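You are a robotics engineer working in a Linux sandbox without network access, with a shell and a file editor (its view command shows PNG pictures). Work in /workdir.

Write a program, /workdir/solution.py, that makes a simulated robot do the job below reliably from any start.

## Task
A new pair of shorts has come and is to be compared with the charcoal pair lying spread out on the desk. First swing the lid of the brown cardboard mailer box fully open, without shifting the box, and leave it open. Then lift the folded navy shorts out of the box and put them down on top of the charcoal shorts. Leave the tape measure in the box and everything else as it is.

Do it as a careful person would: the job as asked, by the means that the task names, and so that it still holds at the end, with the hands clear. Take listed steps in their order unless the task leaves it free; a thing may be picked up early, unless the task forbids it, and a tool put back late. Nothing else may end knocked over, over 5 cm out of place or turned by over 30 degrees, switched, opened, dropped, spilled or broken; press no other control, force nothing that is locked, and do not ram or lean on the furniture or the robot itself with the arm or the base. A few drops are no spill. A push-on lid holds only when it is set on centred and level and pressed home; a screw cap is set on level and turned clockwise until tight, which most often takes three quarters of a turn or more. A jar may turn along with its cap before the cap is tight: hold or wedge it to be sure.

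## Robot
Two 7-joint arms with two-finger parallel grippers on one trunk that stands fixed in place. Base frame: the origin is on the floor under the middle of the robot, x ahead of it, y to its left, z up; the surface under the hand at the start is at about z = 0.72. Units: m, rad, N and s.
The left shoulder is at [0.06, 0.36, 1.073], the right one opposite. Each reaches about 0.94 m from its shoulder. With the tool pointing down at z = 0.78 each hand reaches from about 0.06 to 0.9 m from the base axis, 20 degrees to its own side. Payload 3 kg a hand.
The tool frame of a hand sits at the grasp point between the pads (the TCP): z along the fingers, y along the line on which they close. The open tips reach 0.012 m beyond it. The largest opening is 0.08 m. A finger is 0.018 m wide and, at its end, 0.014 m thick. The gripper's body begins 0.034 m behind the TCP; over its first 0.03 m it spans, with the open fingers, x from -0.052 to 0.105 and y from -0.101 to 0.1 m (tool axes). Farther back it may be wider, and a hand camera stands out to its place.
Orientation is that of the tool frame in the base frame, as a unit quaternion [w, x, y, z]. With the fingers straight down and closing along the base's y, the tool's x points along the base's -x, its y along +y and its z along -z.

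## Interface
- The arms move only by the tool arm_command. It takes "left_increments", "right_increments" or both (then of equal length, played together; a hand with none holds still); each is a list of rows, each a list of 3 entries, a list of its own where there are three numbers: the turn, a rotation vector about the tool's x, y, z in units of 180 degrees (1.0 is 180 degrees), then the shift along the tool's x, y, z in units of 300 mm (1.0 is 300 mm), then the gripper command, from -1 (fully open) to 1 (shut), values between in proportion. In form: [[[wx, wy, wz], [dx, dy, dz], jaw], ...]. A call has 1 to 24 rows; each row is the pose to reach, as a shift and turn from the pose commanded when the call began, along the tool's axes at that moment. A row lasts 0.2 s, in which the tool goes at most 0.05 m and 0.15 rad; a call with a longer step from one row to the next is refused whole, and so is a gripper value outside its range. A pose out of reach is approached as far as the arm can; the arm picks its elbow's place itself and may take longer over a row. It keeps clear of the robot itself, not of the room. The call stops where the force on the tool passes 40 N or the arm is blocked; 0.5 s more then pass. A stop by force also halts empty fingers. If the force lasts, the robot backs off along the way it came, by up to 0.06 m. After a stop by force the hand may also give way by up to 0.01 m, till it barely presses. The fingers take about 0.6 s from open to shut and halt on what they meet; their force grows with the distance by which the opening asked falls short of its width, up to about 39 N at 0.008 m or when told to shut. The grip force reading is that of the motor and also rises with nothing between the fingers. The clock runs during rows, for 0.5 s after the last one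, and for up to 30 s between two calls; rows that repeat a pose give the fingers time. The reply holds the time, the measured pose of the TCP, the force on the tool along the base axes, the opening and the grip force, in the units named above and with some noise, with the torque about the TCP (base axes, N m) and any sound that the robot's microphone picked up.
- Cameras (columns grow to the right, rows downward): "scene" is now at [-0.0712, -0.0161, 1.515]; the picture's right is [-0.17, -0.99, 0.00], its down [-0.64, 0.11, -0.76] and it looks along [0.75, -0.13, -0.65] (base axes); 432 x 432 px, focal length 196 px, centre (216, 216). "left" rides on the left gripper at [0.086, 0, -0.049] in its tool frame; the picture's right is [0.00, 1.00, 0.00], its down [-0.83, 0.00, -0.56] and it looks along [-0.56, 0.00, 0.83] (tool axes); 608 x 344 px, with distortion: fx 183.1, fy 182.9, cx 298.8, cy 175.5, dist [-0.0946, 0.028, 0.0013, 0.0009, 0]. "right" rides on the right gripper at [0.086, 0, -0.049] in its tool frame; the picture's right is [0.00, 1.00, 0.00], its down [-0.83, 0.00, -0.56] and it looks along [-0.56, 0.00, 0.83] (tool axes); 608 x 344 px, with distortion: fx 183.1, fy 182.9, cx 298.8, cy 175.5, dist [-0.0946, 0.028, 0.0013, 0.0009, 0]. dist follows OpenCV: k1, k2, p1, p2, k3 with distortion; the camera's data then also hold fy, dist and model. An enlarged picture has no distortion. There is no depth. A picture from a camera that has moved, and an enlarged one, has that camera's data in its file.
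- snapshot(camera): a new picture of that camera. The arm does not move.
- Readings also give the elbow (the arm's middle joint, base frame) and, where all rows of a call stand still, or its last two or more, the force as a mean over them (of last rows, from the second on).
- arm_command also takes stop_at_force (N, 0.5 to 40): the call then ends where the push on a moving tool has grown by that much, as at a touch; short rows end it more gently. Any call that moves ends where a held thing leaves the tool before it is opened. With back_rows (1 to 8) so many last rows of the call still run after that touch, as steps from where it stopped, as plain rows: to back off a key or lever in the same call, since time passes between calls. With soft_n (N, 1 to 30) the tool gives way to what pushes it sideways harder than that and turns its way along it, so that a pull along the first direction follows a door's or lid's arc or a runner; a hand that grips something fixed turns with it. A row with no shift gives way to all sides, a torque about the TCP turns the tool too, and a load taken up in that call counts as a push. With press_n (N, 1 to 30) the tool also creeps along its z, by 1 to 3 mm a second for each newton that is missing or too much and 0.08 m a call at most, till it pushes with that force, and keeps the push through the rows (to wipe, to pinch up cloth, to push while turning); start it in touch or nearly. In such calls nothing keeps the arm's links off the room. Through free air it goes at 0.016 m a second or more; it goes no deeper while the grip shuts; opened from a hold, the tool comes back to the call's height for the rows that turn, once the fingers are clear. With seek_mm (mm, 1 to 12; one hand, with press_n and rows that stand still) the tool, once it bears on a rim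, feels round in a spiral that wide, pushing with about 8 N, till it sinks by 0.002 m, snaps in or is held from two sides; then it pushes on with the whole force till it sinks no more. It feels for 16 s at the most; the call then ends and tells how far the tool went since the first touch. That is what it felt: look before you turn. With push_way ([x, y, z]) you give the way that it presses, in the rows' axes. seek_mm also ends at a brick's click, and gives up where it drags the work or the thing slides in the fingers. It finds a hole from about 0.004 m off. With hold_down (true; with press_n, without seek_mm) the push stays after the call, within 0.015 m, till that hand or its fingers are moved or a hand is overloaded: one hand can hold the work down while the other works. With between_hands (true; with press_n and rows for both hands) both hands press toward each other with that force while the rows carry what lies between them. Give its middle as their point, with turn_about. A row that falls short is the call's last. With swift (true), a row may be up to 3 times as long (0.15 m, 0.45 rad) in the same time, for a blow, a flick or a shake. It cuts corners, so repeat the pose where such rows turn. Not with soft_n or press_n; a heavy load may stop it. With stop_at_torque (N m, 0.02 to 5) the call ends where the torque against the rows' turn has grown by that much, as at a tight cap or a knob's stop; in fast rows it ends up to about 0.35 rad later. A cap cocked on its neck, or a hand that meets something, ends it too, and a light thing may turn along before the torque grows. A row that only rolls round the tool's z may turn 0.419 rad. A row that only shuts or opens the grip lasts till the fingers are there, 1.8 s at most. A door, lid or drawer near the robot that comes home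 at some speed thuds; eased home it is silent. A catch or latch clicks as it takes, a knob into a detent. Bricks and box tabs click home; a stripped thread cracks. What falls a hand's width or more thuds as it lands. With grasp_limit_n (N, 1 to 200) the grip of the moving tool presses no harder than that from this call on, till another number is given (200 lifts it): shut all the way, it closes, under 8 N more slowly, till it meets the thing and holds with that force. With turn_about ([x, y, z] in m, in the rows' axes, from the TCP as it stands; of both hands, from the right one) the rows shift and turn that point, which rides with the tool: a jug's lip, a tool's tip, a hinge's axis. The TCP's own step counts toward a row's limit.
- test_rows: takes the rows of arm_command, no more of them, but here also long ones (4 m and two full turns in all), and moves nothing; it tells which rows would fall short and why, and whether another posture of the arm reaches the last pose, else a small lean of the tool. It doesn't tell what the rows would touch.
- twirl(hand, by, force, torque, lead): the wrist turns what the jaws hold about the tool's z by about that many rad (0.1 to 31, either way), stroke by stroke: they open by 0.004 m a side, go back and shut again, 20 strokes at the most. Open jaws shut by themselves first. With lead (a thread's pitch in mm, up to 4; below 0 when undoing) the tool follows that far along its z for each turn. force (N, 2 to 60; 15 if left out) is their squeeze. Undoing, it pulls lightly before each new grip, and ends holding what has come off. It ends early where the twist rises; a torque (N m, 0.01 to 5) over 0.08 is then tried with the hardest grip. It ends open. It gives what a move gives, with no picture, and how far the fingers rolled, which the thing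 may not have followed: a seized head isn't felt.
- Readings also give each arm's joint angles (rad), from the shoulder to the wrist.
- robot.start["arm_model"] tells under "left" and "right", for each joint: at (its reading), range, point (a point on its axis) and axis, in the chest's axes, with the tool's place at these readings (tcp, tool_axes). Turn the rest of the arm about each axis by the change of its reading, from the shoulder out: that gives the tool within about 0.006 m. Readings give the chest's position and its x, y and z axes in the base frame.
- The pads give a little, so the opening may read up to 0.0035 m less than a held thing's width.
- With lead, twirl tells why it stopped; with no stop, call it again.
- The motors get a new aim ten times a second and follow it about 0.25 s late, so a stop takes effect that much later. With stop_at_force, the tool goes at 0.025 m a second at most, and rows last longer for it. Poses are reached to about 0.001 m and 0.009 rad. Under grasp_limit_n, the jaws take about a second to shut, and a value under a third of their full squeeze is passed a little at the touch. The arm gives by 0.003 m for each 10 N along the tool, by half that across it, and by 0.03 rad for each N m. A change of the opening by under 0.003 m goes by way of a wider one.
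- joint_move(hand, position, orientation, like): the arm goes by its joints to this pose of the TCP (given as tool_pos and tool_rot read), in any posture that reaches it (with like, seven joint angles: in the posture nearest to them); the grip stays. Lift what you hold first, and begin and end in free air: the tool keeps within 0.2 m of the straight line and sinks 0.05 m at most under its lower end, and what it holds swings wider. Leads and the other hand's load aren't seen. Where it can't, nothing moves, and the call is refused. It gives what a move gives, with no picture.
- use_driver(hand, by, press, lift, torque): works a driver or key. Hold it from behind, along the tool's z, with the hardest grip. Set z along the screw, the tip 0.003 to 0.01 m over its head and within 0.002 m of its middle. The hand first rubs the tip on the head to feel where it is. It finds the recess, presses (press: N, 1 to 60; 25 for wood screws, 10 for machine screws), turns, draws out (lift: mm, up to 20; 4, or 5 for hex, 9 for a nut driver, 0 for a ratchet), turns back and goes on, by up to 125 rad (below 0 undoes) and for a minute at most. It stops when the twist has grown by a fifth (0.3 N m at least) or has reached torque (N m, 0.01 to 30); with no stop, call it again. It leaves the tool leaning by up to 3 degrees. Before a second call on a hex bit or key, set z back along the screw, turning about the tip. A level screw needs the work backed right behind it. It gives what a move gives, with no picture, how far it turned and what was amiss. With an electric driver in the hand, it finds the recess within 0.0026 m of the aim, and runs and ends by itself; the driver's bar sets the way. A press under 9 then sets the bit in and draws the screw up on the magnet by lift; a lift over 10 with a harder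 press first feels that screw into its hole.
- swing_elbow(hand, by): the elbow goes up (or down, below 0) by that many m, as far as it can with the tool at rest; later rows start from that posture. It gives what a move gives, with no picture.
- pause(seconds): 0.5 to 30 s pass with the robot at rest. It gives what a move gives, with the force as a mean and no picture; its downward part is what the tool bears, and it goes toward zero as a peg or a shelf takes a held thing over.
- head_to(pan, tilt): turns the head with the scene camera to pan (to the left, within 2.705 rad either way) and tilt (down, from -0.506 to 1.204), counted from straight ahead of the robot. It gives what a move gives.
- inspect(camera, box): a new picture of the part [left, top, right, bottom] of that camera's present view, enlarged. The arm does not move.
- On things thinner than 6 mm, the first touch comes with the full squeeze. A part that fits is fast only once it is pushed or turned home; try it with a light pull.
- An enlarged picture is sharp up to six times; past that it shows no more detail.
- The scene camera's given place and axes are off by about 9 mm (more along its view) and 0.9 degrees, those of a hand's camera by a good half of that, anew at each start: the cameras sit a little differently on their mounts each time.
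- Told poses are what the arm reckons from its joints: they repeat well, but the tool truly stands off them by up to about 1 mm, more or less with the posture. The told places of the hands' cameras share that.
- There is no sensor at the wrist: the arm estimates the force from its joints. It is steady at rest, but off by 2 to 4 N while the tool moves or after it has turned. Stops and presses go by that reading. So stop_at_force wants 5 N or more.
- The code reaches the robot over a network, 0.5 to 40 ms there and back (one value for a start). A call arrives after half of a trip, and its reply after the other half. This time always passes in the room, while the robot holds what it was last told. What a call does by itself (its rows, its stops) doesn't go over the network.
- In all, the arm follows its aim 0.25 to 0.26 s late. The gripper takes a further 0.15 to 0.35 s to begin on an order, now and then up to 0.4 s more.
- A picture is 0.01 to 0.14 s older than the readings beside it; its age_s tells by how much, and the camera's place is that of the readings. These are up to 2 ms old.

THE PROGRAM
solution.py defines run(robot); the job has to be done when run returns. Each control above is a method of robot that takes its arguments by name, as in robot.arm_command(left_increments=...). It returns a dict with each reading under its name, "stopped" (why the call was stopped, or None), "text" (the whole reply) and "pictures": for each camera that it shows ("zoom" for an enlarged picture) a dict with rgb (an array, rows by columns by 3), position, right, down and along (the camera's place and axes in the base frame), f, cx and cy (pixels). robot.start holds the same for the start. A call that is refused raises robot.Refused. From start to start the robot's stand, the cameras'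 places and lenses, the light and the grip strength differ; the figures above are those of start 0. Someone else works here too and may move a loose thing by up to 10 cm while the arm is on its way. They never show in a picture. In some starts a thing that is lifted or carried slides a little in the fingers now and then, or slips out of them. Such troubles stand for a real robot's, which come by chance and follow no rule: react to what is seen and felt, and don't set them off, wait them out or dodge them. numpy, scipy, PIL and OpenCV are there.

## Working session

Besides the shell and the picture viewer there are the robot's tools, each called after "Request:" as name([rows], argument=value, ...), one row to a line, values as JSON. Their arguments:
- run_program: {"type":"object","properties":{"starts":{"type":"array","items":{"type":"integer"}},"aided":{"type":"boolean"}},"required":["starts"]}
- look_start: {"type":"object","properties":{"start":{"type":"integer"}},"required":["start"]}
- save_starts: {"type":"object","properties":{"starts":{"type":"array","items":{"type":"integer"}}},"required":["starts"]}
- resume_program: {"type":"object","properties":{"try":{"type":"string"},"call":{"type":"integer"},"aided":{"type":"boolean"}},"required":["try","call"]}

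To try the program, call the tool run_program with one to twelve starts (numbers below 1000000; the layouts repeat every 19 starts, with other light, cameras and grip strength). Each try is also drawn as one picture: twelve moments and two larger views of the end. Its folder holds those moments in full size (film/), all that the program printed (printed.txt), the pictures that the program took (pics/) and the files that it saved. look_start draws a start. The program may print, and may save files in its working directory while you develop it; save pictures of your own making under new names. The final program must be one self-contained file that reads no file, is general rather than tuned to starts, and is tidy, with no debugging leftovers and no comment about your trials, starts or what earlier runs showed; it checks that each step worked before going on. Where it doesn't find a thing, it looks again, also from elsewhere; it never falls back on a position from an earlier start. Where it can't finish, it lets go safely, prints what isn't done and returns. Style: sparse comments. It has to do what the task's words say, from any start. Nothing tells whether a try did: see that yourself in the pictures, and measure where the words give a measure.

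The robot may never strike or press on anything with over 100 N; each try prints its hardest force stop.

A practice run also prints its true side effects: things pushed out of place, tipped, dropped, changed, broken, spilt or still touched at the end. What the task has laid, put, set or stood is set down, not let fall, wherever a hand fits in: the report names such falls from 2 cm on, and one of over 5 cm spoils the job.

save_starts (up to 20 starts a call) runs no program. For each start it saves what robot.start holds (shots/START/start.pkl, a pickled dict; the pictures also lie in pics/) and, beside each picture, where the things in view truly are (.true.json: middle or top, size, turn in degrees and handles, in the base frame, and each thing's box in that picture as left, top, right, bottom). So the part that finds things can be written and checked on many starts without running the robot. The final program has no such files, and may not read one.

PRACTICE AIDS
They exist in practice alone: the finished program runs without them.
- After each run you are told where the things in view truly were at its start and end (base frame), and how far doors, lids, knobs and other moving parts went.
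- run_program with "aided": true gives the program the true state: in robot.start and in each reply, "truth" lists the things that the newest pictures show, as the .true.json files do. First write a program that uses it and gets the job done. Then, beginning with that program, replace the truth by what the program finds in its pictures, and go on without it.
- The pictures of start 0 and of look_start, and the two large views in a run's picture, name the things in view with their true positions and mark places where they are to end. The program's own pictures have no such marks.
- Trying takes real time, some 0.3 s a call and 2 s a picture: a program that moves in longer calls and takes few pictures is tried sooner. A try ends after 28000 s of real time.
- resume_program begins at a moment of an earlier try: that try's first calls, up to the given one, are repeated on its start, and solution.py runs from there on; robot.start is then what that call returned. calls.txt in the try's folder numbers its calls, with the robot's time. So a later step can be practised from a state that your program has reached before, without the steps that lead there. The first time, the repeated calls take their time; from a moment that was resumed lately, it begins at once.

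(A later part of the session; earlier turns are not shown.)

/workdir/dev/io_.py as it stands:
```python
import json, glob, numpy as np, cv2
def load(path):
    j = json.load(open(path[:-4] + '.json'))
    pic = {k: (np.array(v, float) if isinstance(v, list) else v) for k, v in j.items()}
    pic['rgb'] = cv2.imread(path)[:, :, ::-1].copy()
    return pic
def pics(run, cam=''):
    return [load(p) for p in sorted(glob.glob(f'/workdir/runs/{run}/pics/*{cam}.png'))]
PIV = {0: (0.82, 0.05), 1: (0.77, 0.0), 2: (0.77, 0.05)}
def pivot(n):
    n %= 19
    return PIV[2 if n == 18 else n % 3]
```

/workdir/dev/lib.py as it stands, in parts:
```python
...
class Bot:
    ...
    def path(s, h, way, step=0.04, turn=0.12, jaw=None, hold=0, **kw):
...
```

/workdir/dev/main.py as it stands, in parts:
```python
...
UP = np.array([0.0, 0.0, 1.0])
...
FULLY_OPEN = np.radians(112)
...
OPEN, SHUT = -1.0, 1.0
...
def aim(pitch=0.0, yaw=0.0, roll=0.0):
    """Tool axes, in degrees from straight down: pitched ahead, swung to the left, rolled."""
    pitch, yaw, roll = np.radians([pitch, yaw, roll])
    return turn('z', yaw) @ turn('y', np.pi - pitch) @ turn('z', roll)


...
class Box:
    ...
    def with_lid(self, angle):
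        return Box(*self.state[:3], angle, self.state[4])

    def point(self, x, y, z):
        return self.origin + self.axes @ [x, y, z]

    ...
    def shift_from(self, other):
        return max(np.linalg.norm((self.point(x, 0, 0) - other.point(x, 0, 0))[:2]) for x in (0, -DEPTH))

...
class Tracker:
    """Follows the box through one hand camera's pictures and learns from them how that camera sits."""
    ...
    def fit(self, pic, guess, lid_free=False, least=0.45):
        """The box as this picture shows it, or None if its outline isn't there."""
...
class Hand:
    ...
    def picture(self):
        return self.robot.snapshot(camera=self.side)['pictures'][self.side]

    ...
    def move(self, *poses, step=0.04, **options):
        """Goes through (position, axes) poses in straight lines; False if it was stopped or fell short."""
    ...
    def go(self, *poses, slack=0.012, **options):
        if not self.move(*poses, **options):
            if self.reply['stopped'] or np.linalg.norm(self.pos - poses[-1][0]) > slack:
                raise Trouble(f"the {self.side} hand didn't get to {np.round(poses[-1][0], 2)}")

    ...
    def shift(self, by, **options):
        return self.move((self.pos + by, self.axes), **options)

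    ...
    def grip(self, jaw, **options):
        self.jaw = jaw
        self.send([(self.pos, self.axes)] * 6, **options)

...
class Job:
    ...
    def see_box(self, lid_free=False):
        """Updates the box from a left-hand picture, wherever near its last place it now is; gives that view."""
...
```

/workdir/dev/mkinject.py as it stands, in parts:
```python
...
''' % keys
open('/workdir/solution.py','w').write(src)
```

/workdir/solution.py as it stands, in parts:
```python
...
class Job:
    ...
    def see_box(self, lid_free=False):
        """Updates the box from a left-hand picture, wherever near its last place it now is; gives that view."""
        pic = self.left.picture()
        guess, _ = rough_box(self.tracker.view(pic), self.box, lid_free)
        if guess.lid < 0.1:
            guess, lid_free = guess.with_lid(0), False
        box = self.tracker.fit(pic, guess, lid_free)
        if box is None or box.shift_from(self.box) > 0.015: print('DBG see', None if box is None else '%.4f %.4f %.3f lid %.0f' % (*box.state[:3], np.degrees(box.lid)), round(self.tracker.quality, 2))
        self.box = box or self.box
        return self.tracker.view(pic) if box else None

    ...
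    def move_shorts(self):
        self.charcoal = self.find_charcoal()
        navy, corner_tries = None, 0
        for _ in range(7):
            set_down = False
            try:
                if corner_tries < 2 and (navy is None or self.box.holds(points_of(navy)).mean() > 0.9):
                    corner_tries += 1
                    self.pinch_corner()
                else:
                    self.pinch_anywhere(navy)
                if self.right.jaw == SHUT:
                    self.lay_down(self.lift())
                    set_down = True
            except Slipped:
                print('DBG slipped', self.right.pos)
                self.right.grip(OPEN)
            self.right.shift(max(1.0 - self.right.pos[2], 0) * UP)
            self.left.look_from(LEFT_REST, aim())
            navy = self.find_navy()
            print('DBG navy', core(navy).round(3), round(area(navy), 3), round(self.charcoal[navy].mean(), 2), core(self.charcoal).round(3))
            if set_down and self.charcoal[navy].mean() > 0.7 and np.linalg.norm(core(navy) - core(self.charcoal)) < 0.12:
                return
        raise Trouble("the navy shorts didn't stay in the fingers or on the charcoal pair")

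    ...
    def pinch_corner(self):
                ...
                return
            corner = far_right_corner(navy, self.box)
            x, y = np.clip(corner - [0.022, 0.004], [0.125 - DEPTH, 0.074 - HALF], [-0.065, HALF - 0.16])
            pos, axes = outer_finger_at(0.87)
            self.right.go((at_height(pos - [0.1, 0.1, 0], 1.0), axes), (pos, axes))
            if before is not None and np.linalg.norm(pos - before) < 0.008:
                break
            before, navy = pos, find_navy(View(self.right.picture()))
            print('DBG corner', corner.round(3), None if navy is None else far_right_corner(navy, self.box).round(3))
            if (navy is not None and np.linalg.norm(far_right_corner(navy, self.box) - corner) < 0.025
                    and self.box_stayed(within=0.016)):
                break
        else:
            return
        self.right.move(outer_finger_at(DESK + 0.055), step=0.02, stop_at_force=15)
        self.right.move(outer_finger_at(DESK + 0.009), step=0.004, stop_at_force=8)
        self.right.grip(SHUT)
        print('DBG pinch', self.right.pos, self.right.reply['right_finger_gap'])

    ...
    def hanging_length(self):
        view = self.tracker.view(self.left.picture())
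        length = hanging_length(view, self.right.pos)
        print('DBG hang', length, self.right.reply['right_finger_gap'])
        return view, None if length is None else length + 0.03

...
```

View /workdir/pics/m.png

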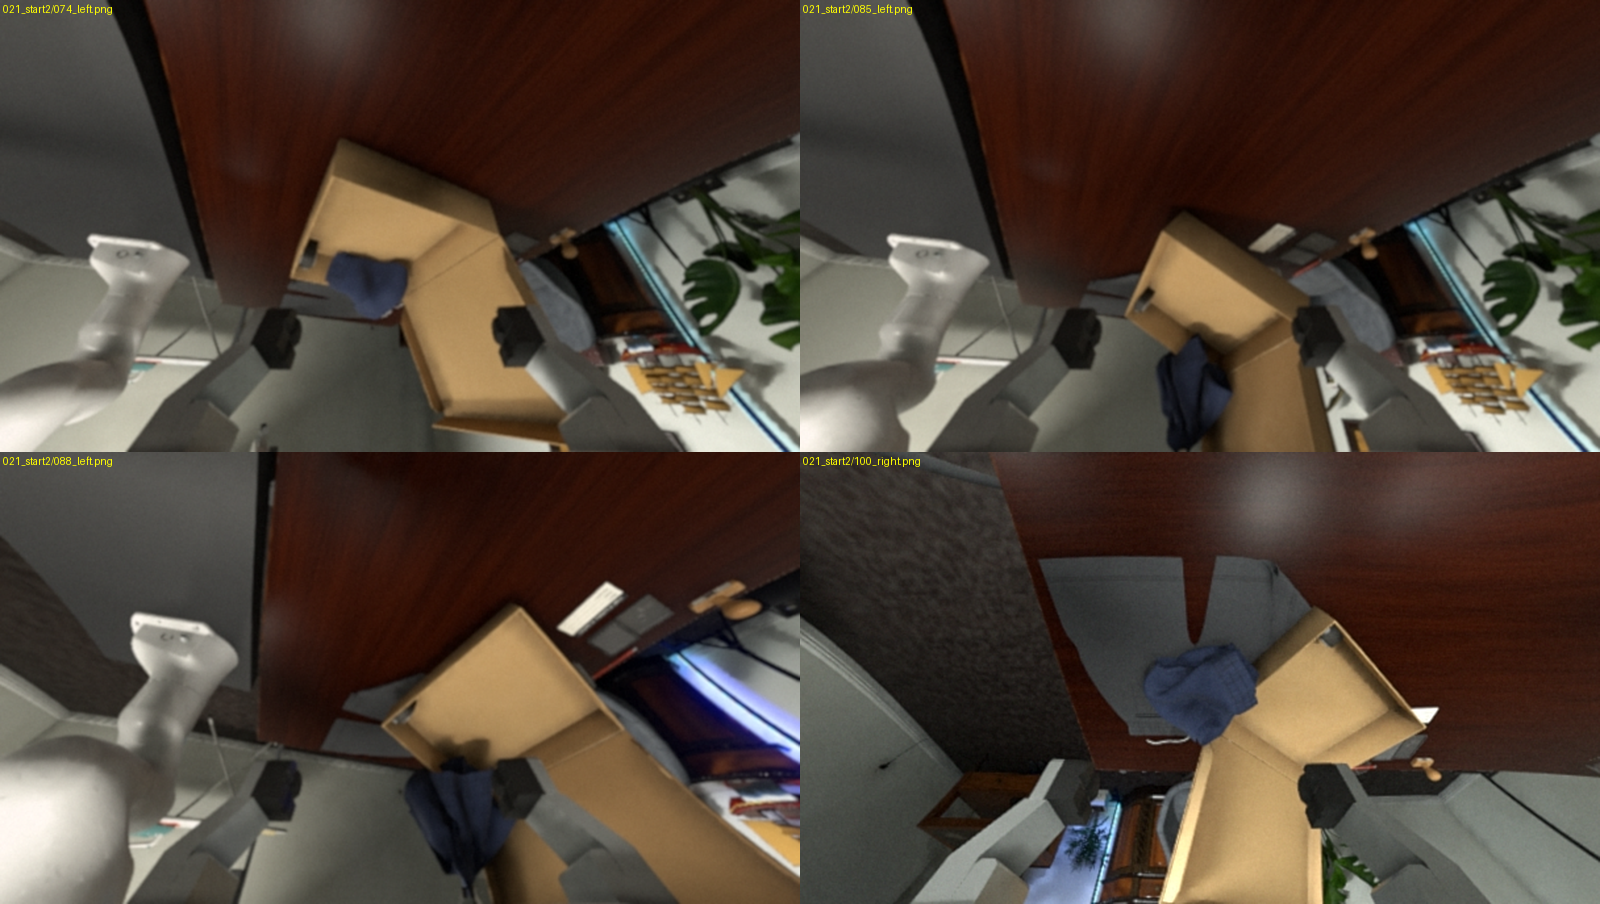

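```bash
cd /workdir && python3 - <<'E'
s=open('dev/good_020.py').read()
out=[]
for l in s.split('\n'):
    if any(k in l for k in ("DBG corner","DBG pinch","DBG hang","DBG navy")): continue
    out.append(l.replace("> 0.015: print('DBG see'","> 0.025: print('DBG see'"))
open('solution.py','w').write('\n'.join(out))
E
python3 -c "import solution"
```

```text
(no output)
```

Request:
run_program(starts=[1001,2002,3003,4004,5005,6006,7007,8008,9009,10010,11011,12012])

```text
start 1001: the program ran to its end; ended at 123 s after 64 calls; force stops 0; side effects: none; picture: runs/022_start1001/film.png
truly, at the start (base frame, m): mailer lid middle [0.577, 0.0, 0.812], turned to -0.0 degrees (shut 0.0, open 112.0); charcoal shorts middle [0.689, -0.583, 0.723], its own corners (two of the hem, then the upper outer ends) [[0.445, -0.898, 0.722], [0.622, -0.406, 0.726], [0.925, -0.381, 0.722], [0.925, -0.779, 0.724]], the middle of its top edge [0.925, -0.58, 0.729], 100% lying open
truly, at the end (base frame, m): mailer lid middle [0.841, -0.001, 0.995], turned to 112.0 degrees (shut 0.0, open 112.0); navy shorts middle [0.7, -0.575, 0.746], its own corners (two of the hem, then the upper outer ends) [[0.886, -0.44, 0.728], [0.832, -0.413, 0.726], [0.621, -0.465, 0.734], [0.601, -0.472, 0.735]], the middle of its top edge [0.637, -0.584, 0.724], 29% lying open; charcoal shorts middle [0.689, -0.583, 0.723], its own corners (two of the hem, then the upper outer ends) [[0.445, -0.898, 0.722], [0.623, -0.406, 0.726], [0.925, -0.381, 0.722], [0.925, -0.779, 0.723]], the middle of its top edge [0.924, -0.58, 0.729], 100% lying open
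truly, parts that move: mailer lid turns from 0 (shut) to 112 (open) degrees: -0 at the start, -0 to 112 on the way, 112 at the end

start 2002: the program ran to its end; ended at 122 s after 64 calls; force stops 0; side effects: none; picture: runs/022_start2002/film.png
truly, at the start (base frame, m): mailer lid middle [0.577, 0.0, 0.812], turned to -0.0 degrees (shut 0.0, open 112.0); charcoal shorts middle [0.688, -0.583, 0.723], its own corners (two of the hem, then the upper outer ends) [[0.445, -0.898, 0.722], [0.622, -0.406, 0.726], [0.925, -0.381, 0.722], [0.925, -0.78, 0.724]], the middle of its top edge [0.924, -0.58, 0.729], 100% lying open
truly, at the end (base frame, m): mailer lid middle [0.841, -0.001, 0.995], turned to 112.0 degrees (shut 0.0, open 112.0); navy shorts middle [0.718, -0.599, 0.746], its own corners (two of the hem, then the upper outer ends) [[0.795, -0.437, 0.726], [0.77, -0.43, 0.726], [0.673, -0.479, 0.729], [0.681, -0.477, 0.745]], the middle of its top edge [0.601, -0.599, 0.723], 27% lying open; charcoal shorts middle [0.688, -0.583, 0.723], its own corners (two of the hem, then the upper outer ends) [[0.445, -0.898, 0.722], [0.622, -0.406, 0.726], [0.925, -0.381, 0.722], [0.925, -0.78, 0.723]], the middle of its top edge [0.924, -0.58, 0.729], 100% lying open
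truly, parts that move: mailer lid turns from 0 (shut) to 112 (open) degrees: -0 at the start, -0 to 112 on the way, 112 at the end; back pocket zip slides from 0 (shut) to 112 (open) mm: 0 at the start, 0 to 0 on the way, 0 at the end
DBG see 0.7669 -0.0032 -0.002 lid 0 0.99

start 3003: the program ran to its end; ended at 122 s after 64 calls; force stops 0; side effects: none; picture: runs/022_start3003/film.png
truly, at the start (base frame, m): mailer lid middle [0.577, 0.0, 0.812], turned to -0.0 degrees (shut 0.0, open 112.0); charcoal shorts middle [0.689, -0.583, 0.723], its own corners (two of the hem, then the upper outer ends) [[0.445, -0.898, 0.722], [0.622, -0.406, 0.726], [0.925, -0.381, 0.722], [0.925, -0.779, 0.724]], the middle of its top edge [0.925, -0.58, 0.729], 100% lying open
truly, at the end (base frame, m): mailer lid middle [0.84, -0.001, 0.995], turned to 112.0 degrees (shut 0.0, open 112.0); navy shorts middle [0.697, -0.581, 0.739], its own corners (two of the hem, then the upper outer ends) [[0.796, -0.407, 0.726], [0.752, -0.392, 0.726], [0.637, -0.45, 0.725], [0.663, -0.46, 0.745]], the middle of its top edge [0.541, -0.608, 0.723], 30% lying open; charcoal shorts middle [0.689, -0.583, 0.723], its own corners (two of the hem, then the upper outer ends) [[0.445, -0.898, 0.722], [0.622, -0.406, 0.726], [0.925, -0.381, 0.722], [0.925, -0.779, 0.723]], the middle of its top edge [0.925, -0.58, 0.729], 100% lying open
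truly, parts that move: mailer lid turns from 0 (shut) to 112 (open) degrees: -0 at the start, -0 to 112 on the way, 112 at the end; back pocket zip slides from 0 (shut) to 112 (open) mm: 0 at the start, 0 to 0 on the way, 0 at the end
DBG see 0.7678 0.0043 0.005 lid 0 0.96

start 4004: the program ran to its end; ended at 122 s after 64 calls; force stops 0; side effects: none; picture: runs/022_start4004/film.png
truly, at the start (base frame, m): mailer lid middle [0.577, 0.05, 0.812], turned to -0.0 degrees (shut 0.0, open 112.0); charcoal shorts middle [0.689, -0.533, 0.723], its own corners (two of the hem, then the upper outer ends) [[0.445, -0.848, 0.722], [0.622, -0.356, 0.726], [0.925, -0.331, 0.722], [0.925, -0.729, 0.724]], the middle of its top edge [0.925, -0.53, 0.729], 100% lying open
truly, at the end (base frame, m): mailer lid middle [0.841, 0.049, 0.995], turned to 112.0 degrees (shut 0.0, open 112.0); navy shorts middle [0.716, -0.542, 0.749], its own corners (two of the hem, then the upper outer ends) [[0.823, -0.38, 0.726], [0.779, -0.372, 0.726], [0.7, -0.421, 0.734], [0.724, -0.43, 0.748]], the middle of its top edge [0.568, -0.528, 0.735], 27% lying open; charcoal shorts middle [0.689, -0.533, 0.723], its own corners (two of the hem, then the upper outer ends) [[0.445, -0.848, 0.722], [0.622, -0.356, 0.726], [0.925, -0.331, 0.722], [0.925, -0.729, 0.723]], the middle of its top edge [0.925, -0.53, 0.729], 100% lying open
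truly, parts that move: mailer lid turns from 0 (shut) to 112 (open) degrees: -0 at the start, -0 to 112 on the way, 112 at the end

start 5005: the program ran to its end; ended at 123 s after 64 calls; force stops 0; side effects: none; picture: runs/022_start5005/film.png
truly, at the start (base frame, m): mailer lid middle [0.577, 0.05, 0.812], turned to -0.0 degrees (shut 0.0, open 112.0); charcoal shorts middle [0.689, -0.533, 0.723], its own corners (two of the hem, then the upper outer ends) [[0.445, -0.848, 0.722], [0.622, -0.356, 0.726], [0.925, -0.331, 0.722], [0.925, -0.73, 0.724]], the middle of its top edge [0.924, -0.53, 0.729], 100% lying open
truly, at the end (base frame, m): mailer lid middle [0.841, 0.048, 0.995], turned to 112.0 degrees (shut 0.0, open 112.0); navy shorts middle [0.72, -0.55, 0.747], its own corners (two of the hem, then the upper outer ends) [[0.857, -0.417, 0.726], [0.765, -0.393, 0.725], [0.701, -0.426, 0.737], [0.706, -0.425, 0.753]], the middle of its top edge [0.555, -0.543, 0.723], 28% lying open; charcoal shorts middle [0.688, -0.533, 0.723], its own corners (two of the hem, then the upper outer ends) [[0.445, -0.848, 0.722], [0.622, -0.356, 0.726], [0.925, -0.331, 0.722], [0.925, -0.73, 0.723]], the middle of its top edge [0.924, -0.53, 0.729], 100% lying open
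truly, parts that move: mailer lid turns from 0 (shut) to 112 (open) degrees: -0 at the start, -0 to 112 on the way, 112 at the end; back pocket zip slides from 0 (shut) to 112 (open) mm: 0 at the start, 0 to 0 on the way, 0 at the end

start 6006: the program ran to its end; ended at 121 s after 64 calls; force stops 0; side effects: none; picture: runs/022_start6006/film.png
truly, at the start (base frame, m): mailer lid middle [0.577, 0.05, 0.812], turned to -0.0 degrees (shut 0.0, open 112.0); charcoal shorts middle [0.689, -0.533, 0.723], its own corners (two of the hem, then the upper outer ends) [[0.445, -0.848, 0.722], [0.622, -0.356, 0.726], [0.925, -0.331, 0.722], [0.925, -0.729, 0.724]], the middle of its top edge [0.925, -0.53, 0.729], 100% lying open
truly, at the end (base frame, m): mailer lid middle [0.841, 0.049, 0.995], turned to 112.0 degrees (shut 0.0, open 112.0); navy shorts middle [0.689, -0.535, 0.745], its own corners (two of the hem, then the upper outer ends) [[0.841, -0.379, 0.726], [0.719, -0.373, 0.725], [0.651, -0.426, 0.732], [0.653, -0.421, 0.749]], the middle of its top edge [0.537, -0.574, 0.725], 28% lying open; charcoal shorts middle [0.689, -0.533, 0.723], its own corners (two of the hem, then the upper outer ends) [[0.445, -0.848, 0.722], [0.623, -0.356, 0.726], [0.925, -0.331, 0.722], [0.925, -0.729, 0.723]], the middle of its top edge [0.924, -0.53, 0.729], 100% lying open
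truly, parts that move: mailer lid turns from 0 (shut) to 112 (open) degrees: -0 at the start, -0 to 112 on the way, 112 at the end

start 7007: the program ran to its end; ended at 124 s after 64 calls; force stops 0; side effects: none; picture: runs/022_start7007/film.png
truly, at the start (base frame, m): mailer lid middle [0.627, 0.05, 0.812], turned to -0.0 degrees (shut 0.0, open 112.0); charcoal shorts middle [0.739, -0.533, 0.723], its own corners (two of the hem, then the upper outer ends) [[0.495, -0.848, 0.722], [0.672, -0.356, 0.726], [0.975, -0.331, 0.722], [0.975, -0.73, 0.724]], the middle of its top edge [0.974, -0.53, 0.729], 100% lying open
truly, at the end (base frame, m): mailer lid middle [0.89, 0.049, 0.995], turned to 112.0 degrees (shut 0.0, open 112.0); navy shorts middle [0.745, -0.538, 0.746], its own corners (two of the hem, then the upper outer ends) [[0.857, -0.363, 0.726], [0.82, -0.36, 0.726], [0.678, -0.436, 0.736], [0.67, -0.435, 0.753]], the middle of its top edge [0.653, -0.55, 0.723], 28% lying open; charcoal shorts middle [0.739, -0.533, 0.723], its own corners (two of the hem, then the upper outer ends) [[0.495, -0.848, 0.722], [0.672, -0.356, 0.726], [0.975, -0.331, 0.722], [0.975, -0.73, 0.723]], the middle of its top edge [0.974, -0.53, 0.729], 100% lying open
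truly, parts that move: mailer lid turns from 0 (shut) to 112 (open) degrees: -0 at the start, -0 to 112 on the way, 112 at the end; wide desk drawer slides from 0 (shut) to 328 (open) mm: 0 at the start, 0 to 0 on the way, 0 at the end; right top desk drawer slides from 0 (shut) to 367 (open) mm: 0 at the start, 0 to 0 on the way, 0 at the end

start 8008: the program ran to its end; ended at 122 s after 64 calls; force stops 0; side effects: none; picture: runs/022_start8008/film.png
truly, at the start (base frame, m): mailer lid middle [0.627, 0.05, 0.812], turned to -0.0 degrees (shut 0.0, open 112.0); charcoal shorts middle [0.739, -0.533, 0.723], its own corners (two of the hem, then the upper outer ends) [[0.495, -0.848, 0.722], [0.672, -0.356, 0.726], [0.975, -0.331, 0.722], [0.975, -0.73, 0.724]], the middle of its top edge [0.974, -0.53, 0.729], 100% lying open
truly, at the end (base frame, m): mailer lid middle [0.89, 0.049, 0.995], turned to 112.0 degrees (shut 0.0, open 112.0); navy shorts middle [0.759, -0.548, 0.748], its own corners (two of the hem, then the upper outer ends) [[0.851, -0.381, 0.726], [0.82, -0.369, 0.726], [0.724, -0.449, 0.731], [0.705, -0.436, 0.73]], the middle of its top edge [0.663, -0.568, 0.724], 28% lying open; charcoal shorts middle [0.739, -0.533, 0.723], its own corners (two of the hem, then the upper outer ends) [[0.495, -0.848, 0.722], [0.672, -0.356, 0.726], [0.975, -0.331, 0.722], [0.975, -0.73, 0.723]], the middle of its top edge [0.974, -0.53, 0.729], 100% lying open
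truly, parts that move: mailer lid turns from 0 (shut) to 112 (open) degrees: -0 at the start, -0 to 112 on the way, 112 at the end; wide desk drawer slides from 0 (shut) to 328 (open) mm: 0 at the start, 0 to 0 on the way, 0 at the end; right top desk drawer slides from 0 (shut) to 367 (open) mm: 0 at the start, 0 to 0 on the way, 0 at the end

start 9009: the program ran to its end; ended at 122 s after 64 calls; force stops 0; side effects: none; picture: runs/022_start9009/film.png
truly, at the start (base frame, m): mailer lid middle [0.627, 0.05, 0.812], turned to -0.0 degrees (shut 0.0, open 112.0); charcoal shorts middle [0.739, -0.533, 0.723], its own corners (two of the hem, then the upper outer ends) [[0.495, -0.848, 0.722], [0.672, -0.356, 0.726], [0.975, -0.331, 0.722], [0.975, -0.729, 0.724]], the middle of its top edge [0.975, -0.53, 0.729], 100% lying open
truly, at the end (base frame, m): mailer lid middle [0.893, 0.048, 0.995], turned to 112.0 degrees (shut 0.0, open 112.0); navy shorts middle [0.764, -0.558, 0.748], its own corners (two of the hem, then the upper outer ends) [[0.883, -0.401, 0.726], [0.836, -0.394, 0.726], [0.716, -0.439, 0.729], [0.688, -0.444, 0.729]], the middle of its top edge [0.668, -0.571, 0.724], 29% lying open; charcoal shorts middle [0.739, -0.533, 0.723], its own corners (two of the hem, then the upper outer ends) [[0.495, -0.848, 0.722], [0.672, -0.356, 0.726], [0.975, -0.331, 0.722], [0.975, -0.729, 0.723]], the middle of its top edge [0.975, -0.53, 0.729], 100% lying open
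truly, parts that move: mailer lid turns from 0 (shut) to 112 (open) degrees: -0 at the start, -0 to 112 on the way, 112 at the end; wide desk drawer slides from 0 (shut) to 328 (open) mm: 0 at the start, 0 to 0 on the way, 0 at the end; back pocket zip slides from 0 (shut) to 112 (open) mm: 0 at the start, 0 to 0 on the way, 0 at the end; right top desk drawer slides from 0 (shut) to 367 (open) mm: 0 at the start, 0 to 0 on the way, 0 at the end

start 10010: the program ran to its end; ended at 125 s after 64 calls; force stops 0; side effects: none; picture: runs/022_start10010/film.png
truly, at the start (base frame, m): mailer lid middle [0.577, 0.0, 0.812], turned to -0.0 degrees (shut 0.0, open 112.0); charcoal shorts middle [0.689, -0.583, 0.723], its own corners (two of the hem, then the upper outer ends) [[0.445, -0.898, 0.722], [0.622, -0.406, 0.726], [0.925, -0.381, 0.722], [0.925, -0.779, 0.724]], the middle of its top edge [0.925, -0.58, 0.729], 100% lying open
truly, at the end (base frame, m): mailer lid middle [0.84, -0.001, 0.995], turned to 112.0 degrees (shut 0.0, open 112.0); navy shorts middle [0.711, -0.604, 0.744], its own corners (two of the hem, then the upper outer ends) [[0.832, -0.442, 0.726], [0.762, -0.425, 0.726], [0.71, -0.494, 0.735], [0.704, -0.484, 0.742]], the middle of its top edge [0.546, -0.594, 0.722], 29% lying open; charcoal shorts middle [0.689, -0.583, 0.723], its own corners (two of the hem, then the upper outer ends) [[0.445, -0.898, 0.722], [0.622, -0.406, 0.726], [0.925, -0.381, 0.722], [0.925, -0.779, 0.723]], the middle of its top edge [0.925, -0.58, 0.729], 100% lying open
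truly, parts that move: mailer lid turns from 0 (shut) to 112 (open) degrees: -0 at the start, -0 to 112 on the way, 112 at the end

start 11011: the program ran to its end; ended at 121 s after 64 calls; force stops 0; side effects: none; picture: runs/022_start11011/film.png
truly, at the start (base frame, m): mailer lid middle [0.577, 0.0, 0.812], turned to -0.0 degrees (shut 0.0, open 112.0); charcoal shorts middle [0.688, -0.583, 0.723], its own corners (two of the hem, then the upper outer ends) [[0.445, -0.898, 0.722], [0.622, -0.406, 0.726], [0.925, -0.381, 0.722], [0.925, -0.78, 0.724]], the middle of its top edge [0.924, -0.58, 0.729], 100% lying open
truly, at the end (base frame, m): mailer lid middle [0.84, -0.001, 0.995], turned to 112.0 degrees (shut 0.0, open 112.0); navy shorts middle [0.709, -0.596, 0.749], its own corners (two of the hem, then the upper outer ends) [[0.835, -0.456, 0.726], [0.745, -0.436, 0.725], [0.699, -0.475, 0.73], [0.716, -0.48, 0.752]], the middle of its top edge [0.558, -0.591, 0.724], 27% lying open; charcoal shorts middle [0.689, -0.583, 0.723], its own corners (two of the hem, then the upper outer ends) [[0.445, -0.898, 0.722], [0.623, -0.406, 0.726], [0.925, -0.381, 0.722], [0.925, -0.78, 0.723]], the middle of its top edge [0.924, -0.58, 0.729], 100% lying open
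truly, parts that move: mailer lid turns from 0 (shut) to 112 (open) degrees: -0 at the start, -0 to 112 on the way, 112 at the end
DBG see 0.7718 -0.0055 0.003 lid -0 0.97

start 12012: the program ran to its end; ended at 123 s after 64 calls; force stops 0; side effects: none; picture: runs/022_start12012/film.png
truly, at the start (base frame, m): mailer lid middle [0.577, 0.0, 0.812], turned to -0.0 degrees (shut 0.0, open 112.0); charcoal shorts middle [0.689, -0.583, 0.723], its own corners (two of the hem, then the upper outer ends) [[0.445, -0.898, 0.722], [0.622, -0.406, 0.726], [0.925, -0.381, 0.722], [0.925, -0.779, 0.724]], the middle of its top edge [0.925, -0.58, 0.729], 100% lying open
truly, at the end (base frame, m): mailer lid middle [0.841, -0.001, 0.995], turned to 112.0 degrees (shut 0.0, open 112.0); navy shorts middle [0.717, -0.59, 0.741], its own corners (two of the hem, then the upper outer ends) [[0.832, -0.447, 0.725], [0.82, -0.421, 0.735], [0.691, -0.48, 0.732], [0.7, -0.479, 0.741]], the middle of its top edge [0.554, -0.598, 0.723], 29% lying open; charcoal shorts middle [0.689, -0.583, 0.723], its own corners (two of the hem, then the upper outer ends) [[0.445, -0.898, 0.722], [0.622, -0.406, 0.726], [0.925, -0.381, 0.722], [0.925, -0.779, 0.723]], the middle of its top edge [0.925, -0.58, 0.729], 100% lying open
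truly, parts that move: mailer lid turns from 0 (shut) to 112 (open) degrees: -0 at the start, -0 to 112 on the way, 112 at the end; back pocket zip slides from 0 (shut) to 112 (open) mm: 0 at the start, 0 to 0 on the way, 0 at the end
```

```bash
cd /workdir && ls -la solution.py dev/main.py dev/good_020.py && diff dev/main.py dev/good_020.py && echo same; ls runs | tail -3; sed -n '/^class Job/,$p' dev/main.py | sed -n '/# The shorts/,$p' | head -5; sed -n '52,66p' runs/021_start2/calls.txt
```

```text
-rw-r--r-- 1 agent agent 38966 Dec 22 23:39 dev/good_020.py
-rw-r--r-- 1 agent agent 38966 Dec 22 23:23 dev/main.py
-rw-r--r-- 1 agent agent 38554 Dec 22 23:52 solution.py
same
022_start7007
022_start8008
022_start9009
    # The shorts

    def find_charcoal(self):
        spots = [np.array([0.5, y, z]) for y, z in ((-0.55, 1.2), (-0.4, 1.28), (-0.7, 1.25))]
        for _ in range(6):
52 98.4 s arm_command
53 101.1 s arm_command
54 104.2 s arm_command
55 104.2 s snapshot
56 107.0 s arm_command
57 107.0 s snapshot
58 110.4 s arm_command
59 110.4 s snapshot
60 114.0 s arm_command
61 119.2 s arm_command
62 122.1 s arm_command
63 124.4 s arm_command
64 129.1 s arm_command
65 129.2 s snapshot
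66 132.2 s arm_command
```

```bash
cd /workdir && cp dev/main.py solution.py && cat >> solution.py <<'E'


def run(robot):
    job = Job(robot)
    job.box = Box(0.772, 0.049, 0, FULLY_OPEN)
    L, R = job.left, job.right
    R.jaw = SHUT
    print(R.pos, R.reply['right_finger_gap'])
    L.go((job.box.point(-0.2, 0.02, 0.95), aim()))
    L.move((job.box.point(-0.2, -0.03, 0.77), aim()))
    L.move((job.box.point(-0.2, -0.03, 0.725), aim()), step=0.004, stop_at_force=10)
    print('L', L.pos, L.reply['left_ft_force'])
    for k in range(10):
        R.reply = L.reply if k == 0 else R.reply
        R.shift(0.045 * UP, step=0.015)
        print(R.pos, R.reply['right_ft_force'], R.reply['left_ft_force'], R.reply['right_finger_gap'])
        if k % 2: robot.snapshot(camera='scene')
E
```

```text
(no output)
```

Request:
resume_program(try="021_start2", call=62)

```text
start 2: the program ran to its end; ended at 143 s after 18 calls; force stops 2, the hardest at 45 N; side effects: mailer was pushed out of place; tape measure was pushed out of place; mailer is still touched; navy shorts is still touched; picture: runs/023_start2/film.png
truly, at the start (base frame, m): mailer lid middle [0.577, 0.05, 0.812], turned to -0.0 degrees (shut 0.0, open 112.0); charcoal shorts middle [0.689, -0.533, 0.723], its own corners (two of the hem, then the upper outer ends) [[0.445, -0.848, 0.722], [0.622, -0.356, 0.726], [0.925, -0.331, 0.722], [0.925, -0.73, 0.724]], the middle of its top edge [0.924, -0.53, 0.729], 100% lying open
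truly, at the end (base frame, m): mailer lid middle [0.776, 0.038, 1.126], turned to 111.8 degrees (shut 0.0, open 112.0); navy shorts middle [0.721, -0.181, 0.989], its own corners (two of the hem, then the upper outer ends) [[0.792, -0.204, 0.883], [0.768, -0.189, 0.844], [0.64, -0.154, 0.837], [0.617, -0.225, 0.944]], the middle of its top edge [0.743, -0.25, 0.955], 15% lying open; charcoal shorts middle [0.689, -0.533, 0.723], its own corners (two of the hem, then the upper outer ends) [[0.445, -0.848, 0.722], [0.622, -0.356, 0.726], [0.925, -0.331, 0.722], [0.925, -0.73, 0.723]], the middle of its top edge [0.924, -0.53, 0.729], 100% lying open; mailer box middle [0.629, 0.012, 0.832], turned -86.0 degrees; tape measure middle [0.502, -0.155, 0.781], turned -86.0 degrees; return card middle [0.855, 0.11, 0.72], its own corners [[0.814, 0.171, 0.72], [0.82, 0.044, 0.72], [0.896, 0.048, 0.72], [0.89, 0.175, 0.72]], 100% lying open; ink pad middle [0.975, 0.125, 0.728], turned 0.0 degrees; clear pen cup middle [0.987, -0.047, 0.758], turned -90.0 degrees
truly, parts that move: mailer lid turns from 0 (shut) to 112 (open) degrees: -0 at the start, -0 to 112 on the way, 111.8 at the end
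[ 0.7347 -0.2159  0.7898] 0.009
DBG stop left stopped in row 12 (left hand): the force on the tool changed by as much as was asked; the commanded pose now l [0.5724 0.0193 0.7362] 0.0801
L [0.5724 0.0193 0.7362] [-0.6, 1.3, 1.2]
[ 0.7346 -0.216   0.8344] [0.0, -1.2, -2.5] [-1.9, 1.7, 1.6] 0.0076
[ 0.7347 -0.216   0.8791] [1.1, 0.1, -1.4] [-1.1, 1.0, 0.5] 0.0073
[ 0.7352 -0.2156  0.9247] [-0.6, 1.0, -5.5] [-0.9, 0.5, 1.8] 0.0073
[ 0.7343 -0.2154  0.9694] [-1.1, 0.9, -5.9] [-1.1, 0.7, 1.4] 0.007
[ 0.7346 -0.2159  1.0149] [-0.3, 0.1, -5.6] [-0.1, 1.5, 1.7] 0.007
[ 0.7336 -0.2151  1.0561] [-2.5, 2.0, -16.8] [3.0, -0.1, 12.4] 0.0059
[ 0.7339 -0.2153  1.1058] [-2.3, 1.9, -17.1] [2.5, -2.0, 18.1] 0.0025
DBG stop right stopped in row 4 (left hand): the force on the tool passed its limit at 42 N (the readings are from after the  [ 0.7323 -0.2152  1.1415] 0.0022
[ 0.7323 -0.2152  1.1415] [-0.3, 1.2, -14.2] [0.3, -1.0, 14.5] 0.0022
[ 0.7313 -0.2139  1.178 ] [-2.8, 2.0, -27.7] [0.7, -0.8, 34.4] 0.0022
DBG stop right stopped in row 2 (left hand): the force on the tool passed its limit at 45 N (the readings are from after the  [ 0.7323 -0.2128  1.1875] 0.0022
[ 0.7323 -0.2128  1.1875] [-3.7, 0.0, -15.8] [3.3, -1.4, 13.4] 0.0022
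```

```bash
cd /workdir && cp dev/main.py solution.py && cat >> solution.py <<'E'


def run(robot):
    job = Job(robot)
    job.box = Box(0.772, 0.049, 0, FULLY_OPEN)
    L, R = job.left, job.right
    R.jaw = SHUT
    job.see_box()
    start = R.pos
    for k in range(5):
        R.shift(0.05 * UP, step=0.02)
        b = job.tracker.fit(L.picture(), job.box, least=0.0)
        print(R.pos, R.reply['right_ft_force'], round(job.tracker.quality, 2), b and round(b.shift_from(job.box), 3))
    R.move((start, R.axes), step=0.02)
    R.grip(OPEN)
    R.shift(0.2 * UP)
E
cat > dev/t12.py <<'E'
import sys; sys.path.insert(0,'/workdir/dev')
from io_ import *; import main; from main import *
import os
for run in sorted(glob.glob('/workdir/runs/020_start2[2-7]')+glob.glob('/workdir/runs/021_start[345]')):
    run=os.path.basename(run); n=int(run.split('start')[1])
    P=pics(run,'left'); T=Tracker(); box=Box(*pivot(n))
    for p in P[1:6]: box=T.fit(p,box,least=0.2) or box
    W=[p for p in P[9:] if p['position'][1]>box.origin[1]+0.35]
    b0=T.fit(W[0],box.with_lid(FULLY_OPEN),least=0); out=[round(T.quality,2)]
    for p in W[1:]:
        b=T.fit(p,b0,least=0); out.append((round(T.quality,2),round(b.shift_from(b0),3)))
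    print(run,*[np.array(o) for o in out])
E
python3 dev/t12.py
```

```text
020_start22 0.67 [0.65 0.  ]
020_start23 0.67 [0.66  0.001]
020_start24 0.7 [0.66 0.  ]
020_start25 0.7 [0.65 0.  ]
020_start26 0.72 [0.68 0.  ]
020_start27 0.7 [0.64 0.  ]
021_start3 0.7 [0.68 0.  ] [0.72 0.  ] [0.73  0.011]
021_start4 0.69 [0.66  0.002] [0.75  0.001] [0.83  0.003]
021_start5 0.74 [0.73 0.  ] [0.77  0.002] [0.74  0.001]
```

Request:
resume_program(try="021_start2", call=62)

```text
start 2: the program ran to its end; ended at 138 s after 14 calls; force stops 0; side effects: return card was pushed out of place; picture: runs/024_start2/film.png
truly, at the start (base frame, m): mailer lid middle [0.577, 0.05, 0.812], turned to -0.0 degrees (shut 0.0, open 112.0); charcoal shorts middle [0.689, -0.533, 0.723], its own corners (two of the hem, then the upper outer ends) [[0.445, -0.848, 0.722], [0.622, -0.356, 0.726], [0.925, -0.331, 0.722], [0.925, -0.73, 0.724]], the middle of its top edge [0.924, -0.53, 0.729], 100% lying open
truly, at the end (base frame, m): mailer lid middle [0.871, 0.043, 0.996], turned to 112.0 degrees (shut 0.0, open 112.0); navy shorts middle [0.725, -0.176, 0.798], its own corners (two of the hem, then the upper outer ends) [[0.831, -0.171, 0.723], [0.819, -0.168, 0.76], [0.632, -0.137, 0.725], [0.619, -0.151, 0.725]], the middle of its top edge [0.653, -0.23, 0.742], 18% lying open; charcoal shorts middle [0.689, -0.533, 0.723], its own corners (two of the hem, then the upper outer ends) [[0.445, -0.848, 0.722], [0.622, -0.356, 0.726], [0.925, -0.331, 0.722], [0.925, -0.73, 0.723]], the middle of its top edge [0.924, -0.53, 0.729], 100% lying open; tape measure middle [0.512, -0.157, 0.757], turned -83.0 degrees; mailer box middle [0.633, 0.017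, 0.768], turned -84.0 degrees; clear pen cup middle [0.987, -0.047, 0.758], turned -90.0 degrees; wireless mouse middle [1.042, -0.154, 0.731], turned -120.0 degrees; left drawstring middle [0.938, -0.465, 0.722]
truly, parts that move: mailer lid turns from 0 (shut) to 112 (open) degrees: -0 at the start, -0 to 112 on the way, 112 at the end; mouse wheel turns from 0 (shut) to 360 (open) degrees: -0 at the start, -0 to -0 on the way, -0 at the end
[ 0.7347 -0.2148  0.8387] [-0.1, -1.7, -2.1] 0.69 0.004
[ 0.7352 -0.2151  0.8888] [-0.8, -0.2, -2.4] 0.71 0.005
[ 0.7345 -0.2153  0.9396] [-0.6, 0.8, -4.0] 0.7 0.005
[ 0.735  -0.2154  0.989 ] [-0.2, 1.5, -6.9] 0.75 0.006
[ 0.7348 -0.2149  1.0387] [1.5, -0.5, -8.4] 0.64 0.076
DBG short right [ 0.7375 -0.2192  0.7983] [ 0.735 -0.216  0.79 ] 0.02 s: [[1.0, 0.0, 0.0003], [0.0, 1.0, 0.0001], [-0.0003, -0.0001, 1.0]]
head pan, tilt: [-0.241, 0.798]
DBG short right [ 0.7358 -0.2097  0.9905] [ 0.74  -0.222  1.004] 0.034 732]
chest axes: [[1.0, 0.0, 0.0], [0.0, 1.0, 0.0], [0.0, 0.0, 1.0]]
head pan, tilt: [-0.241, 0.798]
```

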